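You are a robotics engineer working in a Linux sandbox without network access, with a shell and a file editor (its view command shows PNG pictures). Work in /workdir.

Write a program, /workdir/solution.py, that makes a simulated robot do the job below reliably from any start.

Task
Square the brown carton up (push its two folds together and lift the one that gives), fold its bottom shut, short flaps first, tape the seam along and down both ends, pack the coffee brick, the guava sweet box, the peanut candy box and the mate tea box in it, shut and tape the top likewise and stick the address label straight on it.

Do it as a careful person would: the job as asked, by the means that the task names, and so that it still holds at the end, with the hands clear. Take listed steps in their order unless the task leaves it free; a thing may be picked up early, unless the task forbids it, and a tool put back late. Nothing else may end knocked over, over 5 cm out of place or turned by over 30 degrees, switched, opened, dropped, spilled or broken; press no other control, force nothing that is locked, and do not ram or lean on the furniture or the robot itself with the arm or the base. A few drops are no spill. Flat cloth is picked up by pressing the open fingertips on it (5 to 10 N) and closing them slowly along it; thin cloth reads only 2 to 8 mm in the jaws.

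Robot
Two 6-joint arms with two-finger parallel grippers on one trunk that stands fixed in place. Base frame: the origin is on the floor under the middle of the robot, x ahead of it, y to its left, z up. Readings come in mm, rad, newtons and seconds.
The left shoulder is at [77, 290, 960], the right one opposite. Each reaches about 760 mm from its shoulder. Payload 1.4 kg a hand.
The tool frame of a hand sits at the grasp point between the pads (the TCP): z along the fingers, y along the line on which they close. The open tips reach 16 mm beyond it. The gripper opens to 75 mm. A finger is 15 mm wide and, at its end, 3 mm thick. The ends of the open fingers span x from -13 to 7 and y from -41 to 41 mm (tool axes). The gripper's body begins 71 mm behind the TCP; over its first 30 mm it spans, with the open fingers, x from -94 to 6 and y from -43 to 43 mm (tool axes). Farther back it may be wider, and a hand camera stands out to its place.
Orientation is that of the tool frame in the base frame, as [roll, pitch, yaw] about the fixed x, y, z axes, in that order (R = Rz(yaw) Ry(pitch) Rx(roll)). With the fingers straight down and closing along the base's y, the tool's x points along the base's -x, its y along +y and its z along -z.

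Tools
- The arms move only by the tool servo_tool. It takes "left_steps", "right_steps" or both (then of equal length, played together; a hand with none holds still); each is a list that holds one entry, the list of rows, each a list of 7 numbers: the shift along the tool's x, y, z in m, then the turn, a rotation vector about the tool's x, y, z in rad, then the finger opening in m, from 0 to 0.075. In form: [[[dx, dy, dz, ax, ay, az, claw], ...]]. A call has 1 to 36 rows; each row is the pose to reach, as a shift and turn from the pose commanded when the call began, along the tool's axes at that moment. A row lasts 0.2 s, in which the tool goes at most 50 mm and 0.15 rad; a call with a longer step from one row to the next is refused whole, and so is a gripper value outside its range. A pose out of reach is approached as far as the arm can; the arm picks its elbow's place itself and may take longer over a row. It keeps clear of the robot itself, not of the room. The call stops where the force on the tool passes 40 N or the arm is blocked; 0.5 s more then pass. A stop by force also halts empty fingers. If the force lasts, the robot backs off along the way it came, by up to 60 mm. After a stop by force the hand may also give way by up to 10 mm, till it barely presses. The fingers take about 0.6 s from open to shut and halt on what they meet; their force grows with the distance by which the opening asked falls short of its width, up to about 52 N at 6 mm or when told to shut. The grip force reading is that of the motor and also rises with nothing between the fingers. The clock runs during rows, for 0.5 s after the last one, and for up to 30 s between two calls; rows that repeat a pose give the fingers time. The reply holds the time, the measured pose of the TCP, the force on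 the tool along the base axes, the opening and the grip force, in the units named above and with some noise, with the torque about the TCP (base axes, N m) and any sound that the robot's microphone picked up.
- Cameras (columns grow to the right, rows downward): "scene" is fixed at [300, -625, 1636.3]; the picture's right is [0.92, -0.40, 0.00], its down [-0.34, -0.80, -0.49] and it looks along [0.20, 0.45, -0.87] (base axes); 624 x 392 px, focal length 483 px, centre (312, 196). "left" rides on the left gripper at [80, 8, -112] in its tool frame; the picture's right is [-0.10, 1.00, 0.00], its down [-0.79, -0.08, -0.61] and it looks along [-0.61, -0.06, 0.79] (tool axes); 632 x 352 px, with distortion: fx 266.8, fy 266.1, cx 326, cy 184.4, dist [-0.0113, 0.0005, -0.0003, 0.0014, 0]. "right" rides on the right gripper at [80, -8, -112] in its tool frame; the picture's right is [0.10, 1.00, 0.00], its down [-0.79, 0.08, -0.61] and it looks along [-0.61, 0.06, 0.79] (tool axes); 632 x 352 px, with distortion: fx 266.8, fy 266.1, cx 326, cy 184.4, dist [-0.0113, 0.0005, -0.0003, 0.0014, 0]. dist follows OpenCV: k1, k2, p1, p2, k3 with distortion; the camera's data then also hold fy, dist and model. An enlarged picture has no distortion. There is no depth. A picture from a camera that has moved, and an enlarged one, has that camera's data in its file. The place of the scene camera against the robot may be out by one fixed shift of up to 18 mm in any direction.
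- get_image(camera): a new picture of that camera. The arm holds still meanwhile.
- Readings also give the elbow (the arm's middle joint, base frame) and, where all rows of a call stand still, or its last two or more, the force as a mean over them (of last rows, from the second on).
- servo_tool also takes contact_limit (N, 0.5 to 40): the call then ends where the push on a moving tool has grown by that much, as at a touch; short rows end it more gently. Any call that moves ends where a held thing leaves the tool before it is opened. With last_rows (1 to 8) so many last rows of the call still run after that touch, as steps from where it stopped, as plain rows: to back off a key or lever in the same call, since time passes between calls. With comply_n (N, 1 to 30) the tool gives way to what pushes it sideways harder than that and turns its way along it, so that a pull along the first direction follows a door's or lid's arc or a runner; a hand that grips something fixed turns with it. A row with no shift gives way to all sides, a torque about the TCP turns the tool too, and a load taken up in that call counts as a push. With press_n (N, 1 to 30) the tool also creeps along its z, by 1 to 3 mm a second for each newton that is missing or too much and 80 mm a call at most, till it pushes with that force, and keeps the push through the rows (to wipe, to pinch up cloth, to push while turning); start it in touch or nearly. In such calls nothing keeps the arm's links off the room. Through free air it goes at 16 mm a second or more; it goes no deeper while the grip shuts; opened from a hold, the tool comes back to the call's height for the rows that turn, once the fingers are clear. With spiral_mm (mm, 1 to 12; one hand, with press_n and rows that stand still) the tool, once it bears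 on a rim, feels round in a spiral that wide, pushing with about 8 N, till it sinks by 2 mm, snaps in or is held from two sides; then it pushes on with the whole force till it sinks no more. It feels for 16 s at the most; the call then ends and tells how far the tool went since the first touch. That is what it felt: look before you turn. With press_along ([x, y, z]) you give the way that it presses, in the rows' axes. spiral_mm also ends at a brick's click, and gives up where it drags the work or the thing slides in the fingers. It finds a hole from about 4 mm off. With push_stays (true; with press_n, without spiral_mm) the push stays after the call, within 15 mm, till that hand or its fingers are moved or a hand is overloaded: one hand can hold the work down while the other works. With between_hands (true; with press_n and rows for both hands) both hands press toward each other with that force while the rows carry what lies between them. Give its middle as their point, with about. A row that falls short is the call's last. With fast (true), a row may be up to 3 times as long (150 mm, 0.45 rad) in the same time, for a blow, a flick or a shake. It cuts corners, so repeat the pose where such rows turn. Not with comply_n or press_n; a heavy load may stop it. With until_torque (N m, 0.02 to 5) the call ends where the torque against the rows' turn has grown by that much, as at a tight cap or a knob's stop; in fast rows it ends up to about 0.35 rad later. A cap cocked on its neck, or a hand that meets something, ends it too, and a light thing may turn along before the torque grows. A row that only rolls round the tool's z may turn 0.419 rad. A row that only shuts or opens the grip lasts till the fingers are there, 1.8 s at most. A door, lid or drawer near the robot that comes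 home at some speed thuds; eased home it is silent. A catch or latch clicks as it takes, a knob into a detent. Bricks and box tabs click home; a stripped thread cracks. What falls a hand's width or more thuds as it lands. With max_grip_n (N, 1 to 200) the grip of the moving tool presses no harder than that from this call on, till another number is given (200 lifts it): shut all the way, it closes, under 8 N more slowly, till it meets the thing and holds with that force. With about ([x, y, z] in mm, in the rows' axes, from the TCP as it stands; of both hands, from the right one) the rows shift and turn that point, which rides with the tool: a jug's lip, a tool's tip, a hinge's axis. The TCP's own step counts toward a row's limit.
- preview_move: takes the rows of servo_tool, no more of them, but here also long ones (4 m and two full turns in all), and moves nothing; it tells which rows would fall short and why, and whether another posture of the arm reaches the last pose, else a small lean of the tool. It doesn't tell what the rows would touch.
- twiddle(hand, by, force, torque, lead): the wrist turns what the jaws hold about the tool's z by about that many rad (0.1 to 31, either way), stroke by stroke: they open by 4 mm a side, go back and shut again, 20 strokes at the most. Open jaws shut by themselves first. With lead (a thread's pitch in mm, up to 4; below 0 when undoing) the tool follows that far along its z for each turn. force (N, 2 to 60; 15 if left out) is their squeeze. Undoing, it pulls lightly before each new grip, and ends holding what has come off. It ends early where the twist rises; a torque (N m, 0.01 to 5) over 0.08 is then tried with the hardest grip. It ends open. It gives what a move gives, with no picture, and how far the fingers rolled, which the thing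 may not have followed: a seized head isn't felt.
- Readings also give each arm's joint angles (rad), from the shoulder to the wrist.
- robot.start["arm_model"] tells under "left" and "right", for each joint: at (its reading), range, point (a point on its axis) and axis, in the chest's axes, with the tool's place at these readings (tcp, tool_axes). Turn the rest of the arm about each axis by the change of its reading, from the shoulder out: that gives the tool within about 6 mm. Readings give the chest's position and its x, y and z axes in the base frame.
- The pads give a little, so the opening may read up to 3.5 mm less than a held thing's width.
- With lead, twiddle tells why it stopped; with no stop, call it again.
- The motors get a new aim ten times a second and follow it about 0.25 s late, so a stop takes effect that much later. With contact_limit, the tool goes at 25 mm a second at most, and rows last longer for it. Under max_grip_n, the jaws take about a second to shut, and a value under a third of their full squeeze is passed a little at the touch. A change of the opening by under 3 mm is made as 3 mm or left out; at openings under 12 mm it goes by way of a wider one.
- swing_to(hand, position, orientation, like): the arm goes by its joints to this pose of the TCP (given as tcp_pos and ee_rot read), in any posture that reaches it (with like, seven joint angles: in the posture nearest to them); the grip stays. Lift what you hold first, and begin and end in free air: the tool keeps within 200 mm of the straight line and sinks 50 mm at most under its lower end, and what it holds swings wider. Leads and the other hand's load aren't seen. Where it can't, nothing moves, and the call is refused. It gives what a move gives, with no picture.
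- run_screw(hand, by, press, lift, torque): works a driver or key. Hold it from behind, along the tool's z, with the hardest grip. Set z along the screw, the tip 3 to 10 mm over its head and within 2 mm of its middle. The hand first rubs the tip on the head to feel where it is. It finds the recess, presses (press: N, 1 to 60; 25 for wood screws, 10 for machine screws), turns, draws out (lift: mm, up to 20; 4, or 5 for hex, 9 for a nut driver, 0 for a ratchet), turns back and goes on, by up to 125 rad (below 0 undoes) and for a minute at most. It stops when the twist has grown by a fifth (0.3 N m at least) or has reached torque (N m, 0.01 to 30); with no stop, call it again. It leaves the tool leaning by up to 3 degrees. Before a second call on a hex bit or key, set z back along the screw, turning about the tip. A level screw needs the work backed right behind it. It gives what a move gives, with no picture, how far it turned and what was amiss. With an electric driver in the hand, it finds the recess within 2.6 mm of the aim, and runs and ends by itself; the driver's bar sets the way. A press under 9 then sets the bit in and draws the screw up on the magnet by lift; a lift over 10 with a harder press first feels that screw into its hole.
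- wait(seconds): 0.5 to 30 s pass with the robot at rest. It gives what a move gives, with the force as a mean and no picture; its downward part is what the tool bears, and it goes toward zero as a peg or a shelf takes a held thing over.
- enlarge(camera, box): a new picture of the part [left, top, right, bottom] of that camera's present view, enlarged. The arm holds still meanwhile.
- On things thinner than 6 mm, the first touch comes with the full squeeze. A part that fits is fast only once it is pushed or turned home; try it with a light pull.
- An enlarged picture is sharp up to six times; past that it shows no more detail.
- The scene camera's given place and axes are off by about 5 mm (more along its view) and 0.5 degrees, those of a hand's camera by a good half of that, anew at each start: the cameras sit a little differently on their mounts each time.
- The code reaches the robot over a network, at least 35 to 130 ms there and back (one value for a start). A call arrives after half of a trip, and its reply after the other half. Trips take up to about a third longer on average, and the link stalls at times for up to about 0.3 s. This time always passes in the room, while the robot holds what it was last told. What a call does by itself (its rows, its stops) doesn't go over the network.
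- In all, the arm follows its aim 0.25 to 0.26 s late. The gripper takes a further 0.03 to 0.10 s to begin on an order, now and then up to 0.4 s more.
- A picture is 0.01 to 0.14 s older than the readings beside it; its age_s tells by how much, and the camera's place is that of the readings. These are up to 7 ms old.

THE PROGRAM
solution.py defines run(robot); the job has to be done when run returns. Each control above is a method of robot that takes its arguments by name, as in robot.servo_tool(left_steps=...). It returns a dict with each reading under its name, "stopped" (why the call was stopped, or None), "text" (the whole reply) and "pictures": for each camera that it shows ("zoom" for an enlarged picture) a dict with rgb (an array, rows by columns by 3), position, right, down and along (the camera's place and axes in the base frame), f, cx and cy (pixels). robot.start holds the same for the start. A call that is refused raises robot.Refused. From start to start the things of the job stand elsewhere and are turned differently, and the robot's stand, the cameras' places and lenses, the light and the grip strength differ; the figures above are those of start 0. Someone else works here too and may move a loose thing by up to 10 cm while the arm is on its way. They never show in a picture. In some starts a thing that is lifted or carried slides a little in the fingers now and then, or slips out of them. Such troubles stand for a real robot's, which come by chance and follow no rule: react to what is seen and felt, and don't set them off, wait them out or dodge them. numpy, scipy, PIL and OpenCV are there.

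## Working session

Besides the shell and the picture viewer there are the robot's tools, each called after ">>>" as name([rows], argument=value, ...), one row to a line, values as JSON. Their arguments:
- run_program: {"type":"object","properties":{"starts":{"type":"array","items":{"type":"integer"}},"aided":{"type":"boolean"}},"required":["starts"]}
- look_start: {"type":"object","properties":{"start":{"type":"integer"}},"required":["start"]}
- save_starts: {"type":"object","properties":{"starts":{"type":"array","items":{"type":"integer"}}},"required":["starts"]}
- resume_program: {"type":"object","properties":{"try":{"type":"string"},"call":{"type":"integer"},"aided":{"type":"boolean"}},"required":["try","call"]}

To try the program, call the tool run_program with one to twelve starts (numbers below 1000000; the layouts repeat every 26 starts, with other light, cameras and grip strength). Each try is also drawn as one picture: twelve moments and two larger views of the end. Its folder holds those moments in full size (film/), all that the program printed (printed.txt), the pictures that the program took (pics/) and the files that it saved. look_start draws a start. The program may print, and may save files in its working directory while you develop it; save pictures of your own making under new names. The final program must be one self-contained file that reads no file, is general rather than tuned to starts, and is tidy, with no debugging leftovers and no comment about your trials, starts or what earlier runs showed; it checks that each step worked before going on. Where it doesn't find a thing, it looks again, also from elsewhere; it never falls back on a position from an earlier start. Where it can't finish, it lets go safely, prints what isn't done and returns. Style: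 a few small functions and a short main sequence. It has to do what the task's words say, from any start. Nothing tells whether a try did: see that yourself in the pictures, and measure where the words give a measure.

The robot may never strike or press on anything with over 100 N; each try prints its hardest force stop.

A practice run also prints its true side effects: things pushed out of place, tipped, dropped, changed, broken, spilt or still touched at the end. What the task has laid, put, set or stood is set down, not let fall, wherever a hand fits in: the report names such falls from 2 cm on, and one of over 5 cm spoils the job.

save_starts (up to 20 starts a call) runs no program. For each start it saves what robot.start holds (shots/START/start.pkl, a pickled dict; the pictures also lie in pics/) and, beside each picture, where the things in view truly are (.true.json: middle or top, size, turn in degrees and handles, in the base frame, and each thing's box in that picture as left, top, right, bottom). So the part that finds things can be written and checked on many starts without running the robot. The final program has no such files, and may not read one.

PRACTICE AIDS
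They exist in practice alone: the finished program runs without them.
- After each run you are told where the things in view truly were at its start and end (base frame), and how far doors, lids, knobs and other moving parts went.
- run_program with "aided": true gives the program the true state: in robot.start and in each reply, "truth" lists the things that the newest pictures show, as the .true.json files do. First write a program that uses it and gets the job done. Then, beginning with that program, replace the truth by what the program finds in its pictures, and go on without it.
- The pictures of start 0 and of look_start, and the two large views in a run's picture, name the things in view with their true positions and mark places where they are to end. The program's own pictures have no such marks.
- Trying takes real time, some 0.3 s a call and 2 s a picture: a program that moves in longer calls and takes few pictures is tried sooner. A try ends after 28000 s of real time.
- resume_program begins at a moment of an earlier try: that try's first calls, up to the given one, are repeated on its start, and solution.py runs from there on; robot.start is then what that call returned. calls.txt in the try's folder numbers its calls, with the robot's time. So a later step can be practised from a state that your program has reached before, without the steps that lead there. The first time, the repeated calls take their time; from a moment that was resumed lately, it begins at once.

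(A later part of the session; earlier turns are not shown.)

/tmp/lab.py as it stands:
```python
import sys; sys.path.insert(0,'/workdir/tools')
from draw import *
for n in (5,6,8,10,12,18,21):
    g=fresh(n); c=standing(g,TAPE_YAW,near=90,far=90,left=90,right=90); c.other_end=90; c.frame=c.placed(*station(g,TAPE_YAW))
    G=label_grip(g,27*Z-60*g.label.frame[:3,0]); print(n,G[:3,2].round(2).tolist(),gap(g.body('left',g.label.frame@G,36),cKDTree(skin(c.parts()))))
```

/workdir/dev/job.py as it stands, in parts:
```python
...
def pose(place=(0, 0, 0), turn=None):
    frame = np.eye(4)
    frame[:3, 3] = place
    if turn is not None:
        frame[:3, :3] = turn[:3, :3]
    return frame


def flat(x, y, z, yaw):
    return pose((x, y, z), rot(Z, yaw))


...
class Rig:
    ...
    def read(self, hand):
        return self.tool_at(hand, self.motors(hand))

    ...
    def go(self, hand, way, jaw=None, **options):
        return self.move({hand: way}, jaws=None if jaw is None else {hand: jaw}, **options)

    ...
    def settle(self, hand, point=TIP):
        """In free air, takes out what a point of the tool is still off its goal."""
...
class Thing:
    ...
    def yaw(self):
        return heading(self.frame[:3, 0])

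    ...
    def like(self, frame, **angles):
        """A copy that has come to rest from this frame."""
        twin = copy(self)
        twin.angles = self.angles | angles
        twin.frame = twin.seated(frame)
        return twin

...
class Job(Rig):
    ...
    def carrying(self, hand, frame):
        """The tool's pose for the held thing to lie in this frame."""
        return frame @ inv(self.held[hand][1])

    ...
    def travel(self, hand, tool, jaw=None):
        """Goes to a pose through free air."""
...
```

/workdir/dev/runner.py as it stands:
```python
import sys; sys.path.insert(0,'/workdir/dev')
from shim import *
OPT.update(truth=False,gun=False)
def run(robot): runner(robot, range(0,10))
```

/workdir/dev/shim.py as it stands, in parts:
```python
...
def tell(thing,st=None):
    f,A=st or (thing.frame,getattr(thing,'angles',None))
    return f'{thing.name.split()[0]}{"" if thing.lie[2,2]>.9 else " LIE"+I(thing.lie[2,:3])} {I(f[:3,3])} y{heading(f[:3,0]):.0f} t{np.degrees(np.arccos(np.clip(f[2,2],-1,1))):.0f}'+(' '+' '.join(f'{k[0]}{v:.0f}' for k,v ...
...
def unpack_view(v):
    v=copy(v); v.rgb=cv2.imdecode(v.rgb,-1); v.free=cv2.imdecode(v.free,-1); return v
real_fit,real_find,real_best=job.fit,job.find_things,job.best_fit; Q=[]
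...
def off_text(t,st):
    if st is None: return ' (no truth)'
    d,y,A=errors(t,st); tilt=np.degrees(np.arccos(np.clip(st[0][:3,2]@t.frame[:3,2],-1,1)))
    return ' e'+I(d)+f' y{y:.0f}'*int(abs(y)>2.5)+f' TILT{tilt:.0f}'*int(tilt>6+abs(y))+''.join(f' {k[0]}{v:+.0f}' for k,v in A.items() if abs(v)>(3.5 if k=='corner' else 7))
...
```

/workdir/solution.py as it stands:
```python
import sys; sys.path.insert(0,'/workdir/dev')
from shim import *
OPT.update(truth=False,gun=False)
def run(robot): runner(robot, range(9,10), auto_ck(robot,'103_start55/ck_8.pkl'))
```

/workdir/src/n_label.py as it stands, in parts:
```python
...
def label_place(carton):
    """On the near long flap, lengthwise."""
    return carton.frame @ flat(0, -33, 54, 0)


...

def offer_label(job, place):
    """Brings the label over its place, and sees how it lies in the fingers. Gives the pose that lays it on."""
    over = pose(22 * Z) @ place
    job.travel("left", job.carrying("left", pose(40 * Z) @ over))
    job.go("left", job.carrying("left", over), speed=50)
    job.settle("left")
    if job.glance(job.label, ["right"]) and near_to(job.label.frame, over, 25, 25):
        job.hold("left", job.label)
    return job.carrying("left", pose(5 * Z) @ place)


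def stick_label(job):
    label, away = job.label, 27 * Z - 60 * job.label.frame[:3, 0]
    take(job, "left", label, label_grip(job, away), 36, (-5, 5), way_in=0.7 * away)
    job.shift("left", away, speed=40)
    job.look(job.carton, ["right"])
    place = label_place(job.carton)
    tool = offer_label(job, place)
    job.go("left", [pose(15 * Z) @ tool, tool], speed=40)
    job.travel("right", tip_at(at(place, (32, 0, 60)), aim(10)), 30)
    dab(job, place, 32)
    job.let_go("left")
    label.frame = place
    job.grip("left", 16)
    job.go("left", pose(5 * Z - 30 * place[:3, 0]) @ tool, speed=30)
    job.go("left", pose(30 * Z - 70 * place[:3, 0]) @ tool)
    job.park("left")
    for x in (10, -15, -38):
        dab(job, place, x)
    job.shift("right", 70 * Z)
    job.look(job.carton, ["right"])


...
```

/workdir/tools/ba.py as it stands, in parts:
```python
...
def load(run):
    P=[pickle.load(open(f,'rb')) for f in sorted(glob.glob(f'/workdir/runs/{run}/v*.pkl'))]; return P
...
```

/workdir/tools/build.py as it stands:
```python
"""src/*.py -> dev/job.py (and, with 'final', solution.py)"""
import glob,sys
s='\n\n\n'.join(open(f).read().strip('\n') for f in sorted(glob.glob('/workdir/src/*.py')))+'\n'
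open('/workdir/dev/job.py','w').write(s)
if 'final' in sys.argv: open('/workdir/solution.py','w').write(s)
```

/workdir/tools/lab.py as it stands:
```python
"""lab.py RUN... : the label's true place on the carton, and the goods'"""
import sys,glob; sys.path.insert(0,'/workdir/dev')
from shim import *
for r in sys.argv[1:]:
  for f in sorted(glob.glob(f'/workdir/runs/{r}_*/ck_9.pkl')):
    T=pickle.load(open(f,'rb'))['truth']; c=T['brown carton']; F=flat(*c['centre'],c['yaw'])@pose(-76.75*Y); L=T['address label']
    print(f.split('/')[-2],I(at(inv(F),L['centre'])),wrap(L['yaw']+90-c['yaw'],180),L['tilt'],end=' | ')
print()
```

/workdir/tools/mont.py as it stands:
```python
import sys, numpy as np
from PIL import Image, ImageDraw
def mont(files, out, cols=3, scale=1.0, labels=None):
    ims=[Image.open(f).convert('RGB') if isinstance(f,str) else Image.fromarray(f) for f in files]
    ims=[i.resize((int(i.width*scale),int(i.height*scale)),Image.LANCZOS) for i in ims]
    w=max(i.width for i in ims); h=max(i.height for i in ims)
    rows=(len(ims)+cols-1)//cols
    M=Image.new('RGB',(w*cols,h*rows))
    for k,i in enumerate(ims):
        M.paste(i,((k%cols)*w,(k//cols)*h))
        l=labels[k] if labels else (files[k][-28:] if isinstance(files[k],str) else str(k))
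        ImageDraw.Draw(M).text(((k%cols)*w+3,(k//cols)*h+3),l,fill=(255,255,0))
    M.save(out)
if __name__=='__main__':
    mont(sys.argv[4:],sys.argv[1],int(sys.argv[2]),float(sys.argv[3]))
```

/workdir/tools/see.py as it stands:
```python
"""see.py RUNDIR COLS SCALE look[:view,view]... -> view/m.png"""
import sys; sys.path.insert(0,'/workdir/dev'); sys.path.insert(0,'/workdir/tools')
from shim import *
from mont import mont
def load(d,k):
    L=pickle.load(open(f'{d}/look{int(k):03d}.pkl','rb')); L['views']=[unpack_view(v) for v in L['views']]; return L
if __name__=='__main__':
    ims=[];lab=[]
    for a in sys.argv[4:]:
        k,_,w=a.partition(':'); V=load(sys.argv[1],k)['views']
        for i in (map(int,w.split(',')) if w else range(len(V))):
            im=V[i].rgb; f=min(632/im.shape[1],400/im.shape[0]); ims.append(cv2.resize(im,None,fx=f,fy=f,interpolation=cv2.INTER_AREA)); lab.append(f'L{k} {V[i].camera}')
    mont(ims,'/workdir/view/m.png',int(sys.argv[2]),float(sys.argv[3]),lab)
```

>>> resume_program(try="103_start55", call=720, aided=true)

```text
start 55: the program ran to its end; ended at 1691 s after 36 calls; force stops 0; side effects: none; picture: runs/107_start55/film.png
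truly, at the start (base frame, mm): brown carton middle [510.0, -150.0, 742.0], turned -90.0 degrees; coffee brick middle [400.0, 189.0, 764.0], turned -79.0 degrees; brown carton inside top [465.0, -150.0, 818.0], turned -90.0 degrees; guava sweet box middle [417.0, 90.0, 761.0], turned -84.0 degrees; peanut candy box middle [485.0, 203.0, 763.0], turned -82.0 degrees; mate tea box middle [502.0, 105.0, 764.0], turned -78.0 degrees; address label middle [622.0, 100.0, 815.0], turned -90.0 degrees; brown carton left bottom flap middle [425.0, -125.0, 748.0], turned to 0.0 degrees (shut 90.0, open 0.0); brown carton front bottom flap middle [421.0, -150.0, 742.0], turned to 0.0 degrees (shut 90.0, open 0.0); brown carton left wall middle [510.0, -125.0, 748.0], turned to 2.0 degrees (shut 90.0, open 0.0); pantry tray middle [451.0, 147.0, 746.0], turned -81.0 degrees; brown carton back bottom flap middle [421.0, -300.0, 751.0], turned to 0.0 degrees (shut 90.0, open 0.0); brown carton back wall middle [510.0, -300.0, 751.0], turned to 178.0 degrees (shut 90.0, open 0.0); brown carton left top flap middle [595.0, -125.0, 748.0], turned to 0.0 degrees (shut 90.0, open 0.0); brown carton front top flap middle [599.0, -150.0, 742.0], turned to 0.0 degrees (shut 90.0, open 0.0); brown carton back top flap middle [599.0, -300.0, 751.0], turned to 0.0 degrees (shut 90.0, open 0.0)
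truly, at the end (base frame, mm): brown carton middle [478.0, -164.0, 792.0], turned -50.0 degrees; address label middle [398.0, -228.0, 845.0], turned -125.0 degrees; brown carton back top flap middle [391.0, -240.0, 843.0], turned to 90.2 degrees (shut 90.0, open 0.0); brown carton back wall middle [362.0, -265.0, 792.0], turned to 90.6 degrees (shut 90.0, open 0.0); brown carton right top flap middle [461.0, -263.0, 839.0], turned to 89.9 degrees (shut 90.0, open 0.0); brown carton right wall middle [486.0, -292.0, 792.0], turned to 89.4 degrees (shut 90.0, open 0.0); brown carton left top flap middle [379.0, -166.0, 839.0], turned to 89.9 degrees (shut 90.0, open 0.0); brown carton front top flap middle [449.0, -189.0, 843.0], turned to 90.2 degrees (shut 90.0, open 0.0); brown carton left wall middle [354.0, -137.0, 792.0], turned to 89.4 degrees (shut 90.0, open 0.0); red tape gun middle [539.0, -496.0, 769.0], turned 1.0 degrees
truly, parts that move: brown carton left bottom flap turns from 90 (shut) to 0 (open) degrees: 0 at the start, 0 to 142.9 on the way, 89.7 at the end; brown carton front bottom flap turns from 90 (shut) to 0 (open) degrees: 0 at the start, -1.5 to 90.4 on the way, 90 at the end; brown carton left wall turns from 90 (shut) to 0 (open) degrees: 2 at the start, 2 to 135 on the way, 89.4 at the end; brown carton back bottom flap turns from 90 (shut) to 0 (open) degrees: 0 at the start, -11.7 to 90.3 on the way, 90 at the end; brown carton back wall turns from 90 (shut) to 0 (open) degrees: 178 at the start, 45 to 178 on the way, 90.6 at the end; brown carton left top flap turns from 90 (shut) to 0 (open) degrees: 0 at the start, -0.4 to 113.3 on the way, 89.9 at the end; brown carton front top flap turns from 90 (shut) to 0 (open) degrees: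 0 at the start, -12.2 to 90.3 on the way, 90.2 at the end; brown carton back top flap turns from 90 (shut) to 0 (open) degrees: 0 at the start, -6.3 to 90.3 on the way, 90.2 at the end
```

```bash
cd /workdir; python3 tools/lab.py 107; cut -c1-150 runs/107_start55/log.txt; cut -c1-130 runs/107_start55/trace.txt
```

```text
[723 t=1632] L63 stick_label>take:1211 label (619,107,815) y0 t0 e(-3,7,0) q48
[730 t=1642] L64 label_carton>stick_label:1983 carton (417,-216,794) y-50 t0 n90 r90 f90 l90 c90 e(-3,-2,2) q41
[735 t=1650] L65 stick_label>offer_label:1974 label (380,-250,868) y-65 t0 e(-7,-5,8) y-14 q27
[753 t=1687] L66 label_carton>stick_label:1998 carton (418,-217,794) y-50 t0 n90 r86 f90 l90 c90 e(-2,-3,2) q39
[756 t=1690] L67 label_carton label (394,-227,848) y-35 t0 e(-4,1,3) q50
Traceback (most recent call last):
  File "/workdir/dev/shim.py", line 184, in runner
    (aided_ready if i==0 and OPT['truth'] else STEPS[i][1])(g); g.save(str(i))
    ~~~~~~~~~~~~~~~~~~~~~~~~~~~~~~~~~~~~~~~~~~~~~~~~~~~~~~~^^^
  File "/workdir/dev/job.py", line 2005, in label_carton
    raise Trouble("the label doesn't lie straight")
job.Trouble: the label doesn't lie straight

real 107 s, sim 1690 s, 756 calls
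721 t1632 take:1210 |l (543,105,834) e(-1,1,-1) F(-1,0,1) w35  
724 t1634 take:1216 |l (558,105,830) e(1,-2,2) F(-1,1,0) w35  
725 t1635 take:1218 |l (586,106,816) e(0,-1,0) F(-2,1,2) w35  
726 t1637 take:1219 |l (588,107,819) e(2,-1,4) F(-3,0,2) w0   *label (623,100,821) y0 t0
727 t1639 stick_label:1982 |l (527,107,843) e(1,1,1) F(1,0,-1) w0   *label (561,104,832) y0 t0
728 t1642 stick_label:1983 |r (365,-343,933) e(-3,2,0) F(1,-1,-1) w75  
731 t1646 <genexpr>:1095 |l (462,106,899) e(1,0,0) F(0,0,0) w0   *label (492,101,880) y0 t0
732 t1649 offer_label:1971 |l (369,-214,910) e(-1,-1,0) F(-1,2,1) w0   *label (385,-241,891) y-51 t0
733 t1650 offer_label:1972 |l (368,-213,868) e(-2,0,-2) F(0,0,0) w0   *label (387,-244,860) y-51 t0
736 t1653 stick_label:1986 |l (371,-204,856) e(0,0,3) F(-1,2,0) w0   *label (399,-229,853) y-35 t0
737 t1658 stick_label:1987 |r (416,-263,908) e(4,-1,0) F(1,0,-1) w30  
738 t1660 dab:1964 |r (412,-263,860) e(0,-1,0) F(1,0,0) w30  
739 t1661 dab:1965 |r (415,-261,843) e(1,1,-1) F(0,-1,2) w30  
740 t1662 stick_label:1991 |l (372,-205,860) e(2,-1,7) F(0,1,1) w16  
741 t1664 stick_label:1992 |l (351,-180,857) e(1,1,-1) F(2,-3,-1) w16   *label (398,-228,847) y-35 t0
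742 t1665 stick_label:1993 |l (325,-150,883) e(0,0,0) F(1,-1,-1) w16  
743 t1672 park:1105 |l (200,487,931) e(0,-3,1) F(0,0,-1) w75  
744 t1673 dab:1964 |r (398,-245,859) e(0,0,-1) F(3,0,1) w30  
745 t1674 dab:1965 |r (402,-244,843) e(1,0,-1) F(-1,-1,1) w30  
746 t1676 dab:1964 |r (382,-225,859) e(0,1,-1) F(2,-1,0) w30  
747 t1677 dab:1965 |r (385,-225,844) e(1,1,0) F(0,-1,1) w30  
748 t1679 dab:1964 |r (367,-208,859) e(0,0,-1) F(2,1,1) w30  
749 t1680 dab:1965 |r (370,-206,844) e(0,1,-1) F(0,-1,1) w30  
750 t1681 stick_label:1997 |r (371,-207,913) e(1,1,-1) F(0,-1,0) w30  
751 t1687 stick_label:1998 |r (364,-348,934) e(-1,1,0) F(0,0,0) w74  
754 t1690 label_carton:2003 |r (360,-327,929) e(0,-1,0) F(1,-2,-1) w74  
```

```bash
cd /workdir; python3 tools/see.py runs/107_start55 2 1 65 63
```

```text
(no output)
```

View /workdir/view/m.png

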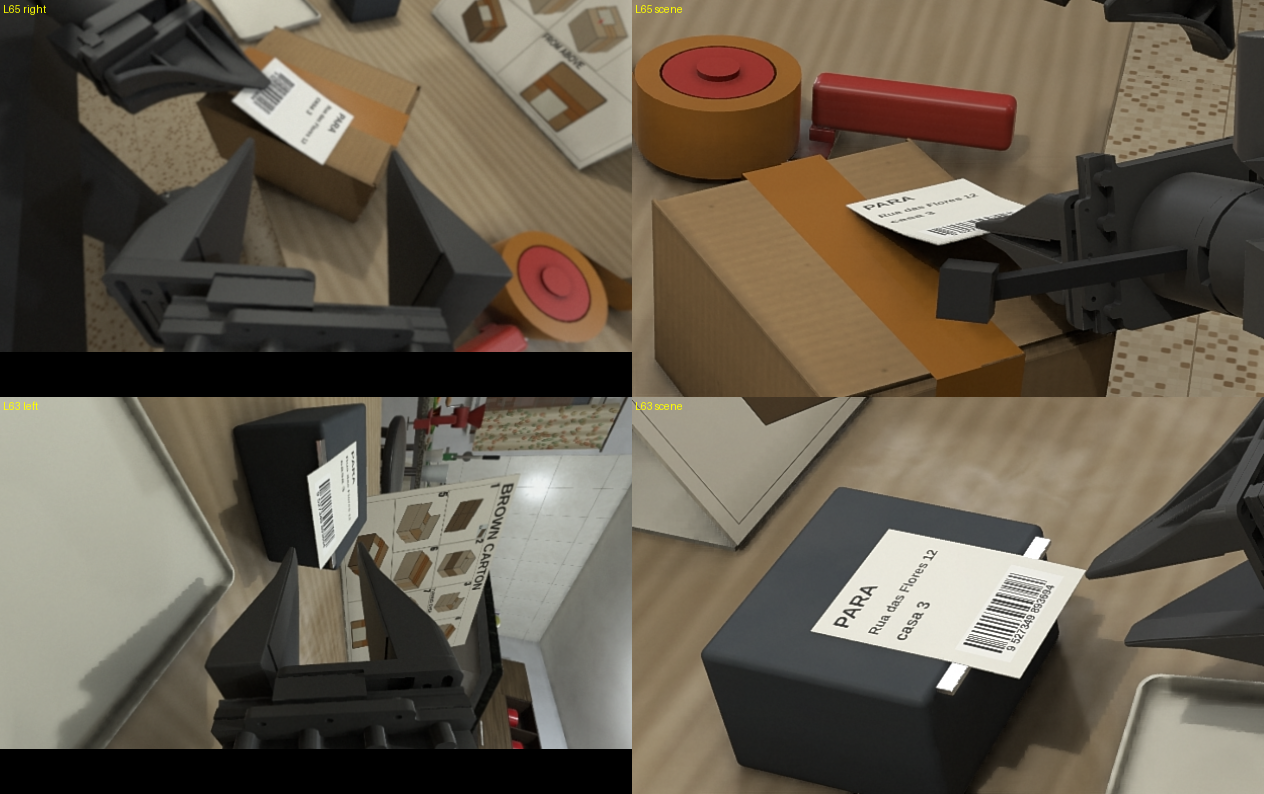

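```bash
cd /workdir; cat > /tmp/t.py <<'E'
import sys; sys.path.insert(0,'/workdir/dev')
from shim import *
D=pickle.load(open('/workdir/runs/107_start55/look065.pkl','rb')); V=[unpack_view(v) for v in D['views']]; t=D['thing']
print(tell(t),tell(t,D['true']))
for dz in (0,-4,-7,-10,-13,-16):
    out=[]
    for vs in (V,V[:1],V[1:]):
        q,f=real_best(t.like(pose(dz*Z)@t.frame),vs,D['others']); out.append('q%d'%(100*q)+off_text(f,D['true'])+' y%.0f'%f.yaw())
    print(dz,out)
E
cd /tmp; python3 t.py
```

```text
label (389,-238,868) y-51 t0 label (387,-245,860) y-51 t0
0 ['q27 e(-7,-5,8) y-14 y-65', 'q35 e(-6,-3,8) y-9 y-60', 'q24 e(-14,39,8) y8 y-43']
-4 ['q29 e(-5,-2,4) y-12 y-63', 'q38 e(-5,-1,4) y-11 y-62', 'q24 e(-13,33,4) y6 y-45']
-7 ['q31 e(-4,1,1) y-11 y-62', 'q38 e(-4,0,1) y-10 y-61', 'q25 e(-13,28,1) y7 y-44']
-10 ['q33 e(-3,3,-2) y-11 y-62', 'q38 e(-2,2,-2) y-11 y-62', 'q25 e(-12,23,-2) y7 y-44']
-13 ['q34 e(-2,4,-5) y-10 y-61', 'q39 e(-2,3,-5) y-10 y-61', 'q22 e(-10,17,-5) y6 y-45']
-16 ['q36 e(-5,14,-8) y-11 y-62', 'q38 e(0,5,-8) y-10 y-61', 'q25 e(-10,12,-8) y7 y-44']
```

```bash
cd /workdir; cat > /tmp/e.py <<'E'
s=open('src/n_label.py').read(); a=s.index('def offer_label'); b=s.index('def stick_label')
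s=s[:a]+s[b:]
s=s.replace('''    tool = offer_label(job, place)
    job.go("left", [pose(15 * Z) @ tool, tool], speed=40)
''','''    tool = job.carrying("left", pose(5 * Z) @ place)
    job.travel("left", pose(60 * Z) @ tool)
    job.go("left", pose(25 * Z) @ tool, speed=50)
    job.settle("left")
    job.go("left", tool, speed=40)
''').replace('flat(0, -33, 54, 0)','flat(0, -25, 54, 0)').replace('On the near long flap, lengthwise.','On the near long flap, lengthwise and well inside its rim.')
open('src/n_label.py','w').write(s)
E
python3 /tmp/e.py; python3 tools/build.py; cp dev/runner.py solution.py
```

```text
(no output)
```

>>> run_program(starts=[52,54,56,61,64,65,67], aided=true)

```text
start 52: the program ran to its end; ended at 1543 s after 706 calls; force stops 0; side effects: none; picture: runs/108_start52/film.png
truly, at the start (base frame, mm): brown carton middle [520.0, -203.0, 742.0], turned -100.0 degrees; coffee brick middle [478.0, 60.0, 764.0], turned 93.0 degrees; brown carton inside top [476.0, -195.0, 818.0], turned -100.0 degrees; guava sweet box middle [476.0, 160.0, 761.0], turned 88.0 degrees; peanut candy box middle [392.0, 59.0, 763.0], turned 90.0 degrees; mate tea box middle [390.0, 159.0, 764.0], turned 94.0 degrees; address label middle [611.0, 29.0, 815.0], turned -99.0 degrees; brown carton left bottom flap middle [441.0, -163.0, 748.0], turned to 0.0 degrees (shut 90.0, open 0.0); brown carton front bottom flap middle [433.0, -187.0, 742.0], turned to 0.0 degrees (shut 90.0, open 0.0); brown carton left wall middle [525.0, -178.0, 748.0], turned to 2.0 degrees (shut 90.0, open 0.0); brown carton back bottom flap middle [407.0, -335.0, 751.0], turned to 0.0 degrees (shut 90.0, open 0.0); brown carton back wall middle [495.0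, -350.0, 751.0], turned to 178.0 degrees (shut 90.0, open 0.0); brown carton left top flap middle [608.0, -193.0, 748.0], turned to 0.0 degrees (shut 90.0, open 0.0); brown carton front top flap middle [608.0, -218.0, 742.0], turned to 0.0 degrees (shut 90.0, open 0.0); pantry tray middle [434.0, 110.0, 746.0], turned 91.0 degrees; brown carton back top flap middle [582.0, -366.0, 751.0], turned to 0.0 degrees (shut 90.0, open 0.0)
truly, at the end (base frame, mm): brown carton middle [482.0, -167.0, 792.0], turned -50.0 degrees; address label middle [404.0, -239.0, 845.0], turned -140.0 degrees; brown carton back top flap middle [394.0, -242.0, 843.0], turned to 90.2 degrees (shut 90.0, open 0.0); brown carton right top flap middle [465.0, -266.0, 839.0], turned to 89.9 degrees (shut 90.0, open 0.0); brown carton back wall middle [365.0, -267.0, 792.0], turned to 90.4 degrees (shut 90.0, open 0.0); brown carton front top flap middle [453.0, -192.0, 843.0], turned to 90.2 degrees (shut 90.0, open 0.0); brown carton left top flap middle [382.0, -168.0, 839.0], turned to 89.9 degrees (shut 90.0, open 0.0); brown carton right wall middle [490.0, -295.0, 792.0], turned to 89.6 degrees (shut 90.0, open 0.0); brown carton left wall middle [357.0, -140.0, 792.0], turned to 89.6 degrees (shut 90.0, open 0.0); red tape gun middle [524.0, -572.0, 769.0], turned -21.0 degrees
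truly, parts that move: brown carton left bottom flap turns from 90 (shut) to 0 (open) degrees: 0 at the start, -0.2 to 124.5 on the way, 89.7 at the end; brown carton front bottom flap turns from 90 (shut) to 0 (open) degrees: 0 at the start, -2.1 to 90.3 on the way, 90 at the end; brown carton left wall turns from 90 (shut) to 0 (open) degrees: 2 at the start, 2 to 135 on the way, 89.6 at the end; brown carton back bottom flap turns from 90 (shut) to 0 (open) degrees: 0 at the start, -11.3 to 90.3 on the way, 90 at the end; brown carton back wall turns from 90 (shut) to 0 (open) degrees: 178 at the start, 45 to 178 on the way, 90.4 at the end; brown carton left top flap turns from 90 (shut) to 0 (open) degrees: 0 at the start, -1.3 to 111.9 on the way, 89.9 at the end; brown carton front top flap turns from 90 (shut) to 0 (open) degrees: 0 at the start, -12.8 to 90.3 on the way, 90.2 at the end; brown carton back top flap turns from 90 (shut) to 0 (open) degrees: 0 at the start, -3 to 90.3 on the way, 90.2 at the end

start 54: the program ran to its end; ended at 1467 s after 640 calls; force stops 0; side effects: none; picture: runs/108_start54/film.png
truly, at the start (base frame, mm): brown carton middle [431.0, -190.0, 742.0], turned -90.0 degrees; coffee brick middle [374.0, 162.0, 764.0], turned -94.0 degrees; brown carton inside top [386.0, -190.0, 818.0], turned -90.0 degrees; guava sweet box middle [363.0, 63.0, 761.0], turned -99.0 degrees; peanut candy box middle [460.0, 153.0, 763.0], turned -97.0 degrees; mate tea box middle [449.0, 53.0, 764.0], turned -93.0 degrees; address label middle [576.0, 83.0, 815.0], turned -113.0 degrees; brown carton left bottom flap middle [346.0, -166.0, 748.0], turned to 0.0 degrees (shut 90.0, open 0.0); brown carton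 front bottom flap middle [342.0, -191.0, 742.0], turned to 0.0 degrees (shut 90.0, open 0.0); brown carton left wall middle [431.0, -165.0, 748.0], turned to 2.0 degrees (shut 90.0, open 0.0); brown carton back bottom flap middle [343.0, -341.0, 751.0], turned to 0.0 degrees (shut 90.0, open 0.0); brown carton right bottom flap middle [348.0, -366.0, 744.0], turned to -0.0 degrees (shut 90.0, open 0.0); brown carton left top flap middle [516.0, -164.0, 748.0], turned to 0.0 degrees (shut 90.0, open 0.0); brown carton back wall middle [432.0, -340.0, 751.0], turned to 178.0 degrees (shut 90.0, open 0.0); brown carton front top flap middle [520.0, -189.0, 742.0], turned to 0.0 degrees (shut 90.0, open 0.0); brown carton right wall middle [433.0, -365.0, 744.0], turned to 2.0 degrees (shut 90.0, open 0.0)
truly, at the end (base frame, mm): brown carton middle [485.0, -158.0, 792.0], turned -48.0 degrees; address label middle [405.0, -229.0, 845.0], turned -139.0 degrees; brown carton back top flap middle [399.0, -235.0, 843.0], turned to 90.3 degrees (shut 90.0, open 0.0); brown carton right top flap middle [470.0, -257.0, 839.0], turned to 89.9 degrees (shut 90.0, open 0.0); brown carton back wall middle [371.0, -261.0, 792.0], turned to 90.1 degrees (shut 90.0, open 0.0); brown carton left top flap middle [385.0, -162.0, 839.0], turned to 89.9 degrees (shut 90.0, open 0.0); brown carton front top flap middle [456.0, -184.0, 843.0], turned to 90.2 degrees (shut 90.0, open 0.0); brown carton right wall middle [496.0, -285.0, 792.0], turned to 89.9 degrees (shut 90.0, open 0.0); brown carton back bottom flap middle [399.0, -235.0, 742.0], turned to 90.0 degrees (shut 90.0, open 0.0); brown carton left wall middle [359.0, -134.0, 792.0], turned to 89.9 degrees (shut 90.0, open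 0.0); red tape gun middle [491.0, -517.0, 769.0], turned -9.0 degrees
truly, parts that move: brown carton left bottom flap turns from 90 (shut) to 0 (open) degrees: 0 at the start, 0 to 127.9 on the way, 89.7 at the end; brown carton front bottom flap turns from 90 (shut) to 0 (open) degrees: 0 at the start, -1.9 to 90.3 on the way, 90 at the end; brown carton left wall turns from 90 (shut) to 0 (open) degrees: 2 at the start, 2 to 135 on the way, 89.9 at the end; brown carton back bottom flap turns from 90 (shut) to 0 (open) degrees: 0 at the start, -11.9 to 90.3 on the way, 90 at the end; brown carton right bottom flap turns from 90 (shut) to 0 (open) degrees: -0 at the start, -0.1 to 130.8 on the way, 89.7 at the end; brown carton left top flap turns from 90 (shut) to 0 (open) degrees: 0 at the start, -1.2 to 112.5 on the way, 89.9 at the end; brown carton back wall turns from 90 (shut) to 0 (open) degrees: 178 at the start, 45 to 178 on the way, 90.1 at the end; brown carton front top flap turns from 90 (shut) to 0 (open) degrees: 0 at the start, -12.1 to 90.3 on the way, 90.2 at the end
Once more, as the tape gun slipped out of the fingers.
Once more, as the peanut candy box is no longer where it was.

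start 56: the program ran to its end; ended at 1314 s after 604 calls; force stops 0; side effects: none; picture: runs/108_start56/film.png
truly, at the start (base frame, mm): brown carton middle [481.0, -140.0, 742.0], turned -95.0 degrees; coffee brick middle [390.0, 188.0, 764.0], turned -88.0 degrees; brown carton inside top [436.0, -137.0, 818.0], turned -95.0 degrees; guava sweet box middle [390.0, 88.0, 761.0], turned -93.0 degrees; peanut candy box middle [476.0, 188.0, 763.0], turned -91.0 degrees; mate tea box middle [476.0, 88.0, 764.0], turned -87.0 degrees; address label middle [576.0, 141.0, 815.0], turned -85.0 degrees; brown carton left bottom flap middle [398.0, -108.0, 748.0], turned to 0.0 degrees (shut 90.0, open 0.0); brown carton front bottom flap middle [392.0, -133.0, 742.0], turned to 0.0 degrees (shut 90.0, open 0.0); brown carton back bottom flap middle [380.0, -282.0, 751.0], turned to 0.0 degrees (shut 90.0, open 0.0); brown carton left wall middle [483.0, -115.0, 748.0], turned to 2.0 degrees (shut 90.0, open 0.0); brown carton back wall middle [468.0, -290.0, 751.0], turned to 178.0 degrees (shut 90.0, open 0.0); brown carton left top flap middle [567.0, -122.0, 748.0], turned to 0.0 degrees (shut 90.0, open 0.0); brown carton front top flap middle [569.0, -148.0, 742.0], turned to 0.0 degrees (shut 90.0, open 0.0); brown carton back top flap middle [557.0, -297.0, 751.0], turned to 0.0 degrees (shut 90.0, open 0.0); pantry tray middle [433.0, 138.0, 746.0], turned -90.0 degrees
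truly, at the end (base frame, mm): brown carton middle [480.0, -158.0, 792.0], turned -48.0 degrees; address label middle [400.0, -235.0, 845.0], turned -139.0 degrees; brown carton back top flap middle [394.0, -235.0, 843.0], turned to 90.2 degrees (shut 90.0, open 0.0); brown carton right top flap middle [465.0, -257.0, 839.0], turned to 89.9 degrees (shut 90.0, open 0.0); brown carton back wall middle [365.0, -260.0, 792.0], turned to 90.1 degrees (shut 90.0, open 0.0); brown carton front top flap middle [452.0, -183.0, 843.0], turned to 90.2 degrees (shut 90.0, open 0.0); brown carton left top flap middle [381.0, -161.0, 839.0], turned to 89.9 degrees (shut 90.0, open 0.0); brown carton right wall middle [490.0, -285.0, 792.0], turned to 89.9 degrees (shut 90.0, open 0.0); brown carton left wall middle [355.0, -133.0, 792.0], turned to 89.9 degrees (shut 90.0, open 0.0); brown carton left bottom flap middle [381.0, -161.0, 745.0], turned to 89.7 degrees (shut 90.0, open 0.0); red tape gun middle [505.0, -458.0, 769.0], turned -3.0 degrees
truly, parts that move: brown carton left bottom flap turns from 90 (shut) to 0 (open) degrees: 0 at the start, 0 to 126.3 on the way, 89.7 at the end; brown carton front bottom flap turns from 90 (shut) to 0 (open) degrees: 0 at the start, -2.6 to 90.3 on the way, 90 at the end; brown carton back bottom flap turns from 90 (shut) to 0 (open) degrees: 0 at the start, -10.9 to 90.3 on the way, 90 at the end; brown carton left wall turns from 90 (shut) to 0 (open) degrees: 2 at the start, 2 to 135 on the way, 89.9 at the end; brown carton back wall turns from 90 (shut) to 0 (open) degrees: 178 at the start, 45 to 178 on the way, 90.1 at the end; brown carton left top flap turns from 90 (shut) to 0 (open) degrees: 0 at the start, -1.1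 to 110.6 on the way, 89.9 at the end; brown carton front top flap turns from 90 (shut) to 0 (open) degrees: 0 at the start, -12.5 to 90.3 on the way, 90.2 at the end; brown carton back top flap turns from 90 (shut) to 0 (open) degrees: 0 at the start, -3 to 90.3 on the way, 90.2 at the end

start 61: the program ran to its end; ended at 1305 s after 585 calls; force stops 0; side effects: none; picture: runs/108_start61/film.png
truly, at the start (base frame, mm): brown carton middle [460.0, -200.0, 742.0], turned -90.0 degrees; coffee brick middle [460.0, -15.0, 764.0], turned 89.0 degrees; brown carton inside top [415.0, -200.0, 818.0], turned -90.0 degrees; guava sweet box middle [466.0, 85.0, 761.0], turned 84.0 degrees; peanut candy box middle [375.0, -11.0, 763.0], turned 86.0 degrees; mate tea box middle [380.0, 89.0, 764.0], turned 90.0 degrees; address label middle [572.0, 50.0, 815.0], turned -90.0 degrees; brown carton back bottom flap middle [371.0, -350.0, 751.0], turned to 0.0 degrees (shut 90.0, open 0.0); brown carton front bottom flap middle [371.0, -200.0, 742.0], turned to 0.0 degrees (shut 90.0, open 0.0); brown carton left bottom flap middle [375.0, -175.0, 748.0], turned to 0.0 degrees (shut 90.0, open 0.0); brown carton back wall middle [460.0, -350.0, 751.0], turned to 178.0 degrees (shut 90.0, open 0.0); brown carton left wall middle [460.0, -175.0, 748.0], turned to 2.0 degrees (shut 90.0, open 0.0); brown carton right wall middle [460.0, -375.0, 744.0], turned to 2.0 degrees (shut 90.0, open 0.0); brown carton back top flap middle [549.0, -350.0, 751.0], turned to 0.0 degrees (shut 90.0, open 0.0); brown carton front top flap middle [549.0, -200.0, 742.0], turned to 0.0 degrees (shut 90.0, open 0.0); brown carton left top flap middle [545.0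, -175.0, 748.0], turned to 0.0 degrees (shut 90.0, open 0.0)
truly, at the end (base frame, mm): brown carton middle [484.0, -162.0, 792.0], turned -48.0 degrees; address label middle [410.0, -237.0, 845.0], turned -137.0 degrees; brown carton back top flap middle [399.0, -240.0, 843.0], turned to 90.2 degrees (shut 90.0, open 0.0); brown carton right top flap middle [470.0, -261.0, 839.0], turned to 89.9 degrees (shut 90.0, open 0.0); brown carton back wall middle [371.0, -265.0, 792.0], turned to 90.5 degrees (shut 90.0, open 0.0); brown carton front top flap middle [456.0, -187.0, 843.0], turned to 90.2 degrees (shut 90.0, open 0.0); brown carton left top flap middle [385.0, -166.0, 839.0], turned to 89.9 degrees (shut 90.0, open 0.0); brown carton right wall middle [495.0, -290.0, 792.0], turned to 89.5 degrees (shut 90.0, open 0.0); brown carton left wall middle [359.0, -138.0, 792.0], turned to 89.5 degrees (shut 90.0, open 0.0); red tape gun middle [487.0, -549.0, 769.0], turned 0.0 degrees; pantry tray middle [420.0, 37.0, 746.0], turned 87.0 degrees
truly, parts that move: brown carton back bottom flap turns from 90 (shut) to 0 (open) degrees: 0 at the start, -11.5 to 90.3 on the way, 90 at the end; brown carton front bottom flap turns from 90 (shut) to 0 (open) degrees: 0 at the start, -1.5 to 90.3 on the way, 90.2 at the end; brown carton left bottom flap turns from 90 (shut) to 0 (open) degrees: 0 at the start, 0 to 125.3 on the way, 89.7 at the end; brown carton back wall turns from 90 (shut) to 0 (open) degrees: 178 at the start, 45 to 178 on the way, 90.5 at the end; brown carton left wall turns from 90 (shut) to 0 (open) degrees: 2 at the start, 2 to 135 on the way, 89.5 at the end; brown carton right wall turns from 90 (shut) to 0 (open) degrees: 2 at the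 start, 2 to 135 on the way, 89.5 at the end; brown carton back top flap turns from 90 (shut) to 0 (open) degrees: 0 at the start, -2.5 to 90.3 on the way, 90.2 at the end; brown carton front top flap turns from 90 (shut) to 0 (open) degrees: 0 at the start, -12.1 to 90.3 on the way, 90.2 at the end

start 64: the program ran to its end; ended at 1379 s after 643 calls; force stops 0; side effects: wj mate was dropped, not set down; mate tea box was let fall 5 cm into its place; picture: runs/108_start64/film.png
truly, at the start (base frame, mm): brown carton middle [474.0, -240.0, 742.0], turned -76.0 degrees; coffee brick middle [414.0, 108.0, 764.0], turned -88.0 degrees; brown carton inside top [430.0, -251.0, 818.0], turned -76.0 degrees; guava sweet box middle [414.0, 8.0, 761.0], turned -93.0 degrees; peanut candy box middle [500.0, 108.0, 763.0], turned -91.0 degrees; mate tea box middle [500.0, 8.0, 764.0], turned -87.0 degrees; address label middle [608.0, 33.0, 815.0], turned -85.0 degrees; brown carton left bottom flap middle [385.0, -237.0, 748.0], turned to 0.0 degrees (shut 90.0, open 0.0); brown carton front bottom flap middle [387.0, -262.0, 742.0], turned to 0.0 degrees (shut 90.0, open 0.0); brown carton left wall middle [467.0, -216.0, 748.0], turned to 2.0 degrees (shut 90.0, open 0.0); brown carton back bottom flap middle [424.0, -407.0, 751.0], turned to 0.0 degrees (shut 90.0, open 0.0); brown carton left top flap middle [550.0, -195.0, 748.0], turned to 0.0 degrees (shut 90.0, open 0.0); brown carton front top flap middle [560.0, -218.0, 742.0], turned to 0.0 degrees (shut 90.0, open 0.0); brown carton back wall middle [510.0, -386.0, 751.0], turned to 178.0 degrees (shut 90.0, open 0.0); brown carton back top flap middle [597.0, -364.0, 751.0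], turned to 0.0 degrees (shut 90.0, open 0.0); pantry tray middle [457.0, 58.0, 746.0], turned -90.0 degrees
truly, at the end (base frame, mm): brown carton middle [506.0, -201.0, 792.0], turned -85.0 degrees; coffee brick middle [462.0, -160.0, 767.0], turned 95.0 degrees; brown carton inside top [430.0, -207.0, 748.0], turned -85.0 degrees; guava sweet box middle [472.0, -253.0, 764.0], turned -88.0 degrees; peanut candy box middle [413.0, -261.0, 766.0], turned -84.0 degrees; mate tea box middle [550.0, 28.0, 772.0], turned -51.0 degrees; address label middle [608.0, 33.0, 815.0], turned -85.0 degrees; pantry tray middle [457.0, 59.0, 746.0], turned -90.0 degrees; brown carton right top flap middle [438.0, -312.0, 877.0], turned to 0.0 degrees (shut 90.0, open 0.0); label feeder middle [641.0, 36.0, 777.0], turned -85.0 degrees; brown carton back top flap middle [353.0, -220.0, 881.0], turned to -0.9 degrees (shut 90.0, open 0.0); brown carton left top flap middle [422.0, -110.0, 877.0], turned to 1.3 degrees (shut 90.0, open 0.0); brown carton right wall middle [438.0, -312.0, 792.0], turned to 87.4 degrees (shut 90.0, open 0.0); brown carton left wall middle [422.0, -109.0, 792.0], turned to 87.4 degrees (shut 90.0, open 0.0); brown carton back wall middle [354.0, -220.0, 792.0], turned to 92.6 degrees (shut 90.0, open 0.0); brown carton front top flap middle [507.0, -201.0, 881.0], turned to -0.4 degrees (shut 90.0, open 0.0)
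truly, parts that move: brown carton left bottom flap turns from 90 (shut) to 0 (open) degrees: 0 at the start, 0 to 130.8 on the way, 89.9 at the end; brown carton front bottom flap turns from 90 (shut) to 0 (open) degrees: 0 at the start, -2 to 90.3 on the way, 90.2 at the end; brown carton left wall turns from 90 (shut) to 0 (open) degrees: 2 at the start, 2 to 135 on the way, 87.4 at the end; brown carton back bottom flap turns from 90 (shut) to 0 (open) degrees: 0 at the start, -8.1 to 90.3 on the way, 90.2 at the end; brown carton left top flap turns from 90 (shut) to 0 (open) degrees: 0 at the start, -2.1 to 2 on the way, 1.3 at the end; brown carton front top flap turns from 90 (shut) to 0 (open) degrees: 0 at the start, -12.9 to 2.6 on the way, -0.4 at the end; brown carton back wall turns from 90 (shut) to 0 (open) degrees: 178 at the start, 45 to 178 on the way, 92.6 at the end; brown carton back top flap turns from 90 (shut) to 0 (open) degrees: 0 at the start, -4.4 to 1.7 on the way, -0.9 at the end
Once more, as the peanut candy box slipped out of the fingers.
Once more, as the peanut candy box slipped out of the fingers.
Once more, as the fingers didn't get hold of the mate tea box.
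Once more, as the mate tea box slipped out of the fingers.
Once more, as the mate tea box slipped out of the fingers.

start 65: the program ran to its end; ended at 1294 s after 582 calls; force stops 0; side effects: none; picture: runs/108_start65/film.png
truly, at the start (base frame, mm): brown carton middle [453.0, -134.0, 742.0], turned -65.0 degrees; coffee brick middle [361.0, 164.0, 764.0], turned -95.0 degrees; brown carton inside top [412.0, -153.0, 818.0], turned -65.0 degrees; guava sweet box middle [349.0, 64.0, 761.0], turned -100.0 degrees; peanut candy box middle [446.0, 154.0, 763.0], turned -98.0 degrees; mate tea box middle [434.0, 54.0, 764.0], turned -94.0 degrees; address label middle [571.0, 94.0, 815.0], turned -80.0 degrees; brown carton left bottom flap middle [365.0, -148.0, 748.0], turned to 0.0 degrees (shut 90.0, open 0.0); brown carton front bottom flap middle [372.0, -172.0, 742.0], turned to 0.0 degrees (shut 90.0, open 0.0); brown carton left wall middle [442.0, -112.0, 748.0], turned to 2.0 degrees (shut 90.0, open 0.0); brown carton back bottom flap middle [437.0, -308.0, 751.0], turned to 0.0 degrees (shut 90.0, open 0.0); brown carton left top flap middle [518.0, -75.0, 748.0], turned to 0.0 degrees (shut 90.0, open 0.0); brown carton front top flap middle [533.0, -96.0, 742.0], turned to 0.0 degrees (shut 90.0, open 0.0); brown carton back wall middle [517.0, -270.0, 751.0], turned to 178.0 degrees (shut 90.0, open 0.0); pantry tray middle [398.0, 109.0, 746.0], turned -97.0 degrees; brown carton back top flap middle [597.0, -231.0, 751.0], turned to 0.0 degrees (shut 90.0, open 0.0)
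truly, at the end (base frame, mm): brown carton middle [480.0, -165.0, 792.0], turned -49.0 degrees; address label middle [400.0, -243.0, 845.0], turned -140.0 degrees; brown carton back top flap middle [392.0, -241.0, 843.0], turned to 90.3 degrees (shut 90.0, open 0.0); brown carton right top flap middle [463.0, -263.0, 839.0], turned to 89.9 degrees (shut 90.0, open 0.0); brown carton back wall middle [363.0, -266.0, 792.0], turned to 90.2 degrees (shut 90.0, open 0.0); brown carton front top flap middle [451.0, -190.0, 843.0], turned to 90.2 degrees (shut 90.0, open 0.0); brown carton right wall middle [488.0, -292.0, 792.0], turned to 89.8 degrees (shut 90.0, open 0.0); brown carton left top flap middle [380.0, -167.0, 839.0], turned to 89.9 degrees (shut 90.0, open 0.0); brown carton left wall middle [355.0, -138.0, 792.0], turned to 89.8 degrees (shut 90.0, open 0.0); brown carton left bottom flap middle [380.0, -167.0, 745.0], turned to 89.7 degrees (shut 90.0, open 0.0); red tape gun middle [498.0, -492.0, 769.0], turned 1.0 degrees
truly, parts that move: brown carton left bottom flap turns from 90 (shut) to 0 (open) degrees: 0 at the start, 0 to 129.5 on the way, 89.7 at the end; brown carton front bottom flap turns from 90 (shut) to 0 (open) degrees: 0 at the start, -1.5 to 90.3 on the way, 90 at the end; brown carton left wall turns from 90 (shut) to 0 (open) degrees: 2 at the start, 2 to 135 on the way, 89.8 at the end; brown carton back bottom flap turns from 90 (shut) to 0 (open) degrees: 0 at the start, -11.4 to 90.3 on the way, 90 at the end; brown carton left top flap turns from 90 (shut) to 0 (open) degrees: 0 at the start, -1.4 to 110.5 on the way, 89.9 at the end; brown carton front top flap turns from 90 (shut) to 0 (open) degrees: 0 at the start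, -15.5 to 90.3 on the way, 90.2 at the end; brown carton back wall turns from 90 (shut) to 0 (open) degrees: 178 at the start, 45 to 178 on the way, 90.2 at the end; brown carton back top flap turns from 90 (shut) to 0 (open) degrees: 0 at the start, -2.1 to 90.3 on the way, 90.3 at the end

start 67: the program ran to its end; ended at 1606 s after 678 calls; force stops 0; side effects: none; picture: runs/108_start67/film.png
truly, at the start (base frame, mm): brown carton middle [434.0, -167.0, 742.0], turned -65.0 degrees; coffee brick middle [369.0, 164.0, 764.0], turned -95.0 degrees; brown carton inside top [394.0, -186.0, 818.0], turned -65.0 degrees; guava sweet box middle [357.0, 65.0, 761.0], turned -100.0 degrees; peanut candy box middle [454.0, 153.0, 763.0], turned -98.0 degrees; mate tea box middle [442.0, 54.0, 764.0], turned -94.0 degrees; address label middle [560.0, 72.0, 815.0], turned -83.0 degrees; brown carton left bottom flap middle [347.0, -180.0, 748.0], turned to 0.0 degrees (shut 90.0, open 0.0); brown carton front bottom flap middle [354.0, -205.0, 742.0], turned to 0.0 degrees (shut 90.0, open 0.0); brown carton left wall middle [423.0, -144.0, 748.0], turned to 2.0 degrees (shut 90.0, open 0.0); pantry tray middle [406.0, 109.0, 746.0], turned -97.0 degrees; brown carton left top flap middle [500.0, -108.0, 748.0], turned to 0.0 degrees (shut 90.0, open 0.0); brown carton front top flap middle [515.0, -129.0, 742.0], turned to 0.0 degrees (shut 90.0, open 0.0); brown carton back bottom flap middle [417.0, -340.0, 751.0], turned to 0.0 degrees (shut 90.0, open 0.0); brown carton back wall middle [498.0, -303.0, 751.0], turned to 178.0 degrees (shut 90.0, open 0.0); brown carton right bottom flap middle [431.0, -362.0, 744.0], turned to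 -0.0 degrees (shut 90.0, open 0.0)
truly, at the end (base frame, mm): brown carton middle [481.0, -169.0, 792.0], turned -50.0 degrees; guava sweet box middle [427.0, -158.0, 764.0], turned 131.0 degrees; peanut candy box middle [435.0, -257.0, 766.0], turned -53.0 degrees; address label middle [560.0, 72.0, 815.0], turned -83.0 degrees; red tape gun middle [565.0, -542.0, 789.0], turned 162.0 degrees; brown carton right wall middle [489.0, -296.0, 792.0], turned to 89.4 degrees (shut 90.0, open 0.0); brown carton right top flap middle [464.0, -268.0, 841.0], turned to 86.5 degrees (shut 90.0, open 0.0); brown carton back top flap middle [384.0, -253.0, 872.0], turned to 40.3 degrees (shut 90.0, open 0.0); brown carton back wall middle [365.0, -269.0, 792.0], turned to 90.6 degrees (shut 90.0, open 0.0); brown carton right bottom flap middle [464.0, -267.0, 745.0], turned to 89.7 degrees (shut 90.0, open 0.0); brown carton back bottom flap middle [394.0, -244.0, 742.0], turned to 90.0 degrees (shut 90.0, open 0.0)
truly, parts that move: brown carton left bottom flap turns from 90 (shut) to 0 (open) degrees: 0 at the start, 0 to 125.1 on the way, 89.7 at the end; brown carton front bottom flap turns from 90 (shut) to 0 (open) degrees: 0 at the start, -1.5 to 90.3 on the way, 90 at the end; brown carton left wall turns from 90 (shut) to 0 (open) degrees: 2 at the start, 2 to 135 on the way, 89.4 at the end; brown carton left top flap turns from 90 (shut) to 0 (open) degrees: 0 at the start, -2.4 to 110.8 on the way, 86.2 at the end; brown carton front top flap turns from 90 (shut) to 0 (open) degrees: 0 at the start, -11.8 to 83 on the way, 37.9 at the end; brown carton back bottom flap turns from 90 (shut) to 0 (open) degrees: 0 at the start, -11.9 to 90.3 on the way,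 90 at the end; brown carton back wall turns from 90 (shut) to 0 (open) degrees: 178 at the start, 45 to 178 on the way, 90.6 at the end; brown carton right bottom flap turns from 90 (shut) to 0 (open) degrees: -0 at the start, -0.1 to 131.8 on the way, 89.7 at the end
Once more, as the tape gun slipped out of the fingers.
Once more, as the peanut candy box slipped out of the fingers.
Once more, as the tape gun is no longer where it was.
Once more, as the tape gun is no longer where it was.
Once more, as the tape gun is no longer where it was.
Once more, as the tape gun is no longer where it was.
Once more, as the tape gun is no longer where it was.
Once more, as the tape gun is no longer where it was.
Once more, as the tape gun is no longer where it was.
Once more, as the tape gun is no longer where it was.
Once more, as the tape gun is no longer where it was.
Once more, as the tape gun is no longer where it was.
Once more, as the tape gun is no longer where it was.
Once more, as the tape gun is no longer where it was.
```

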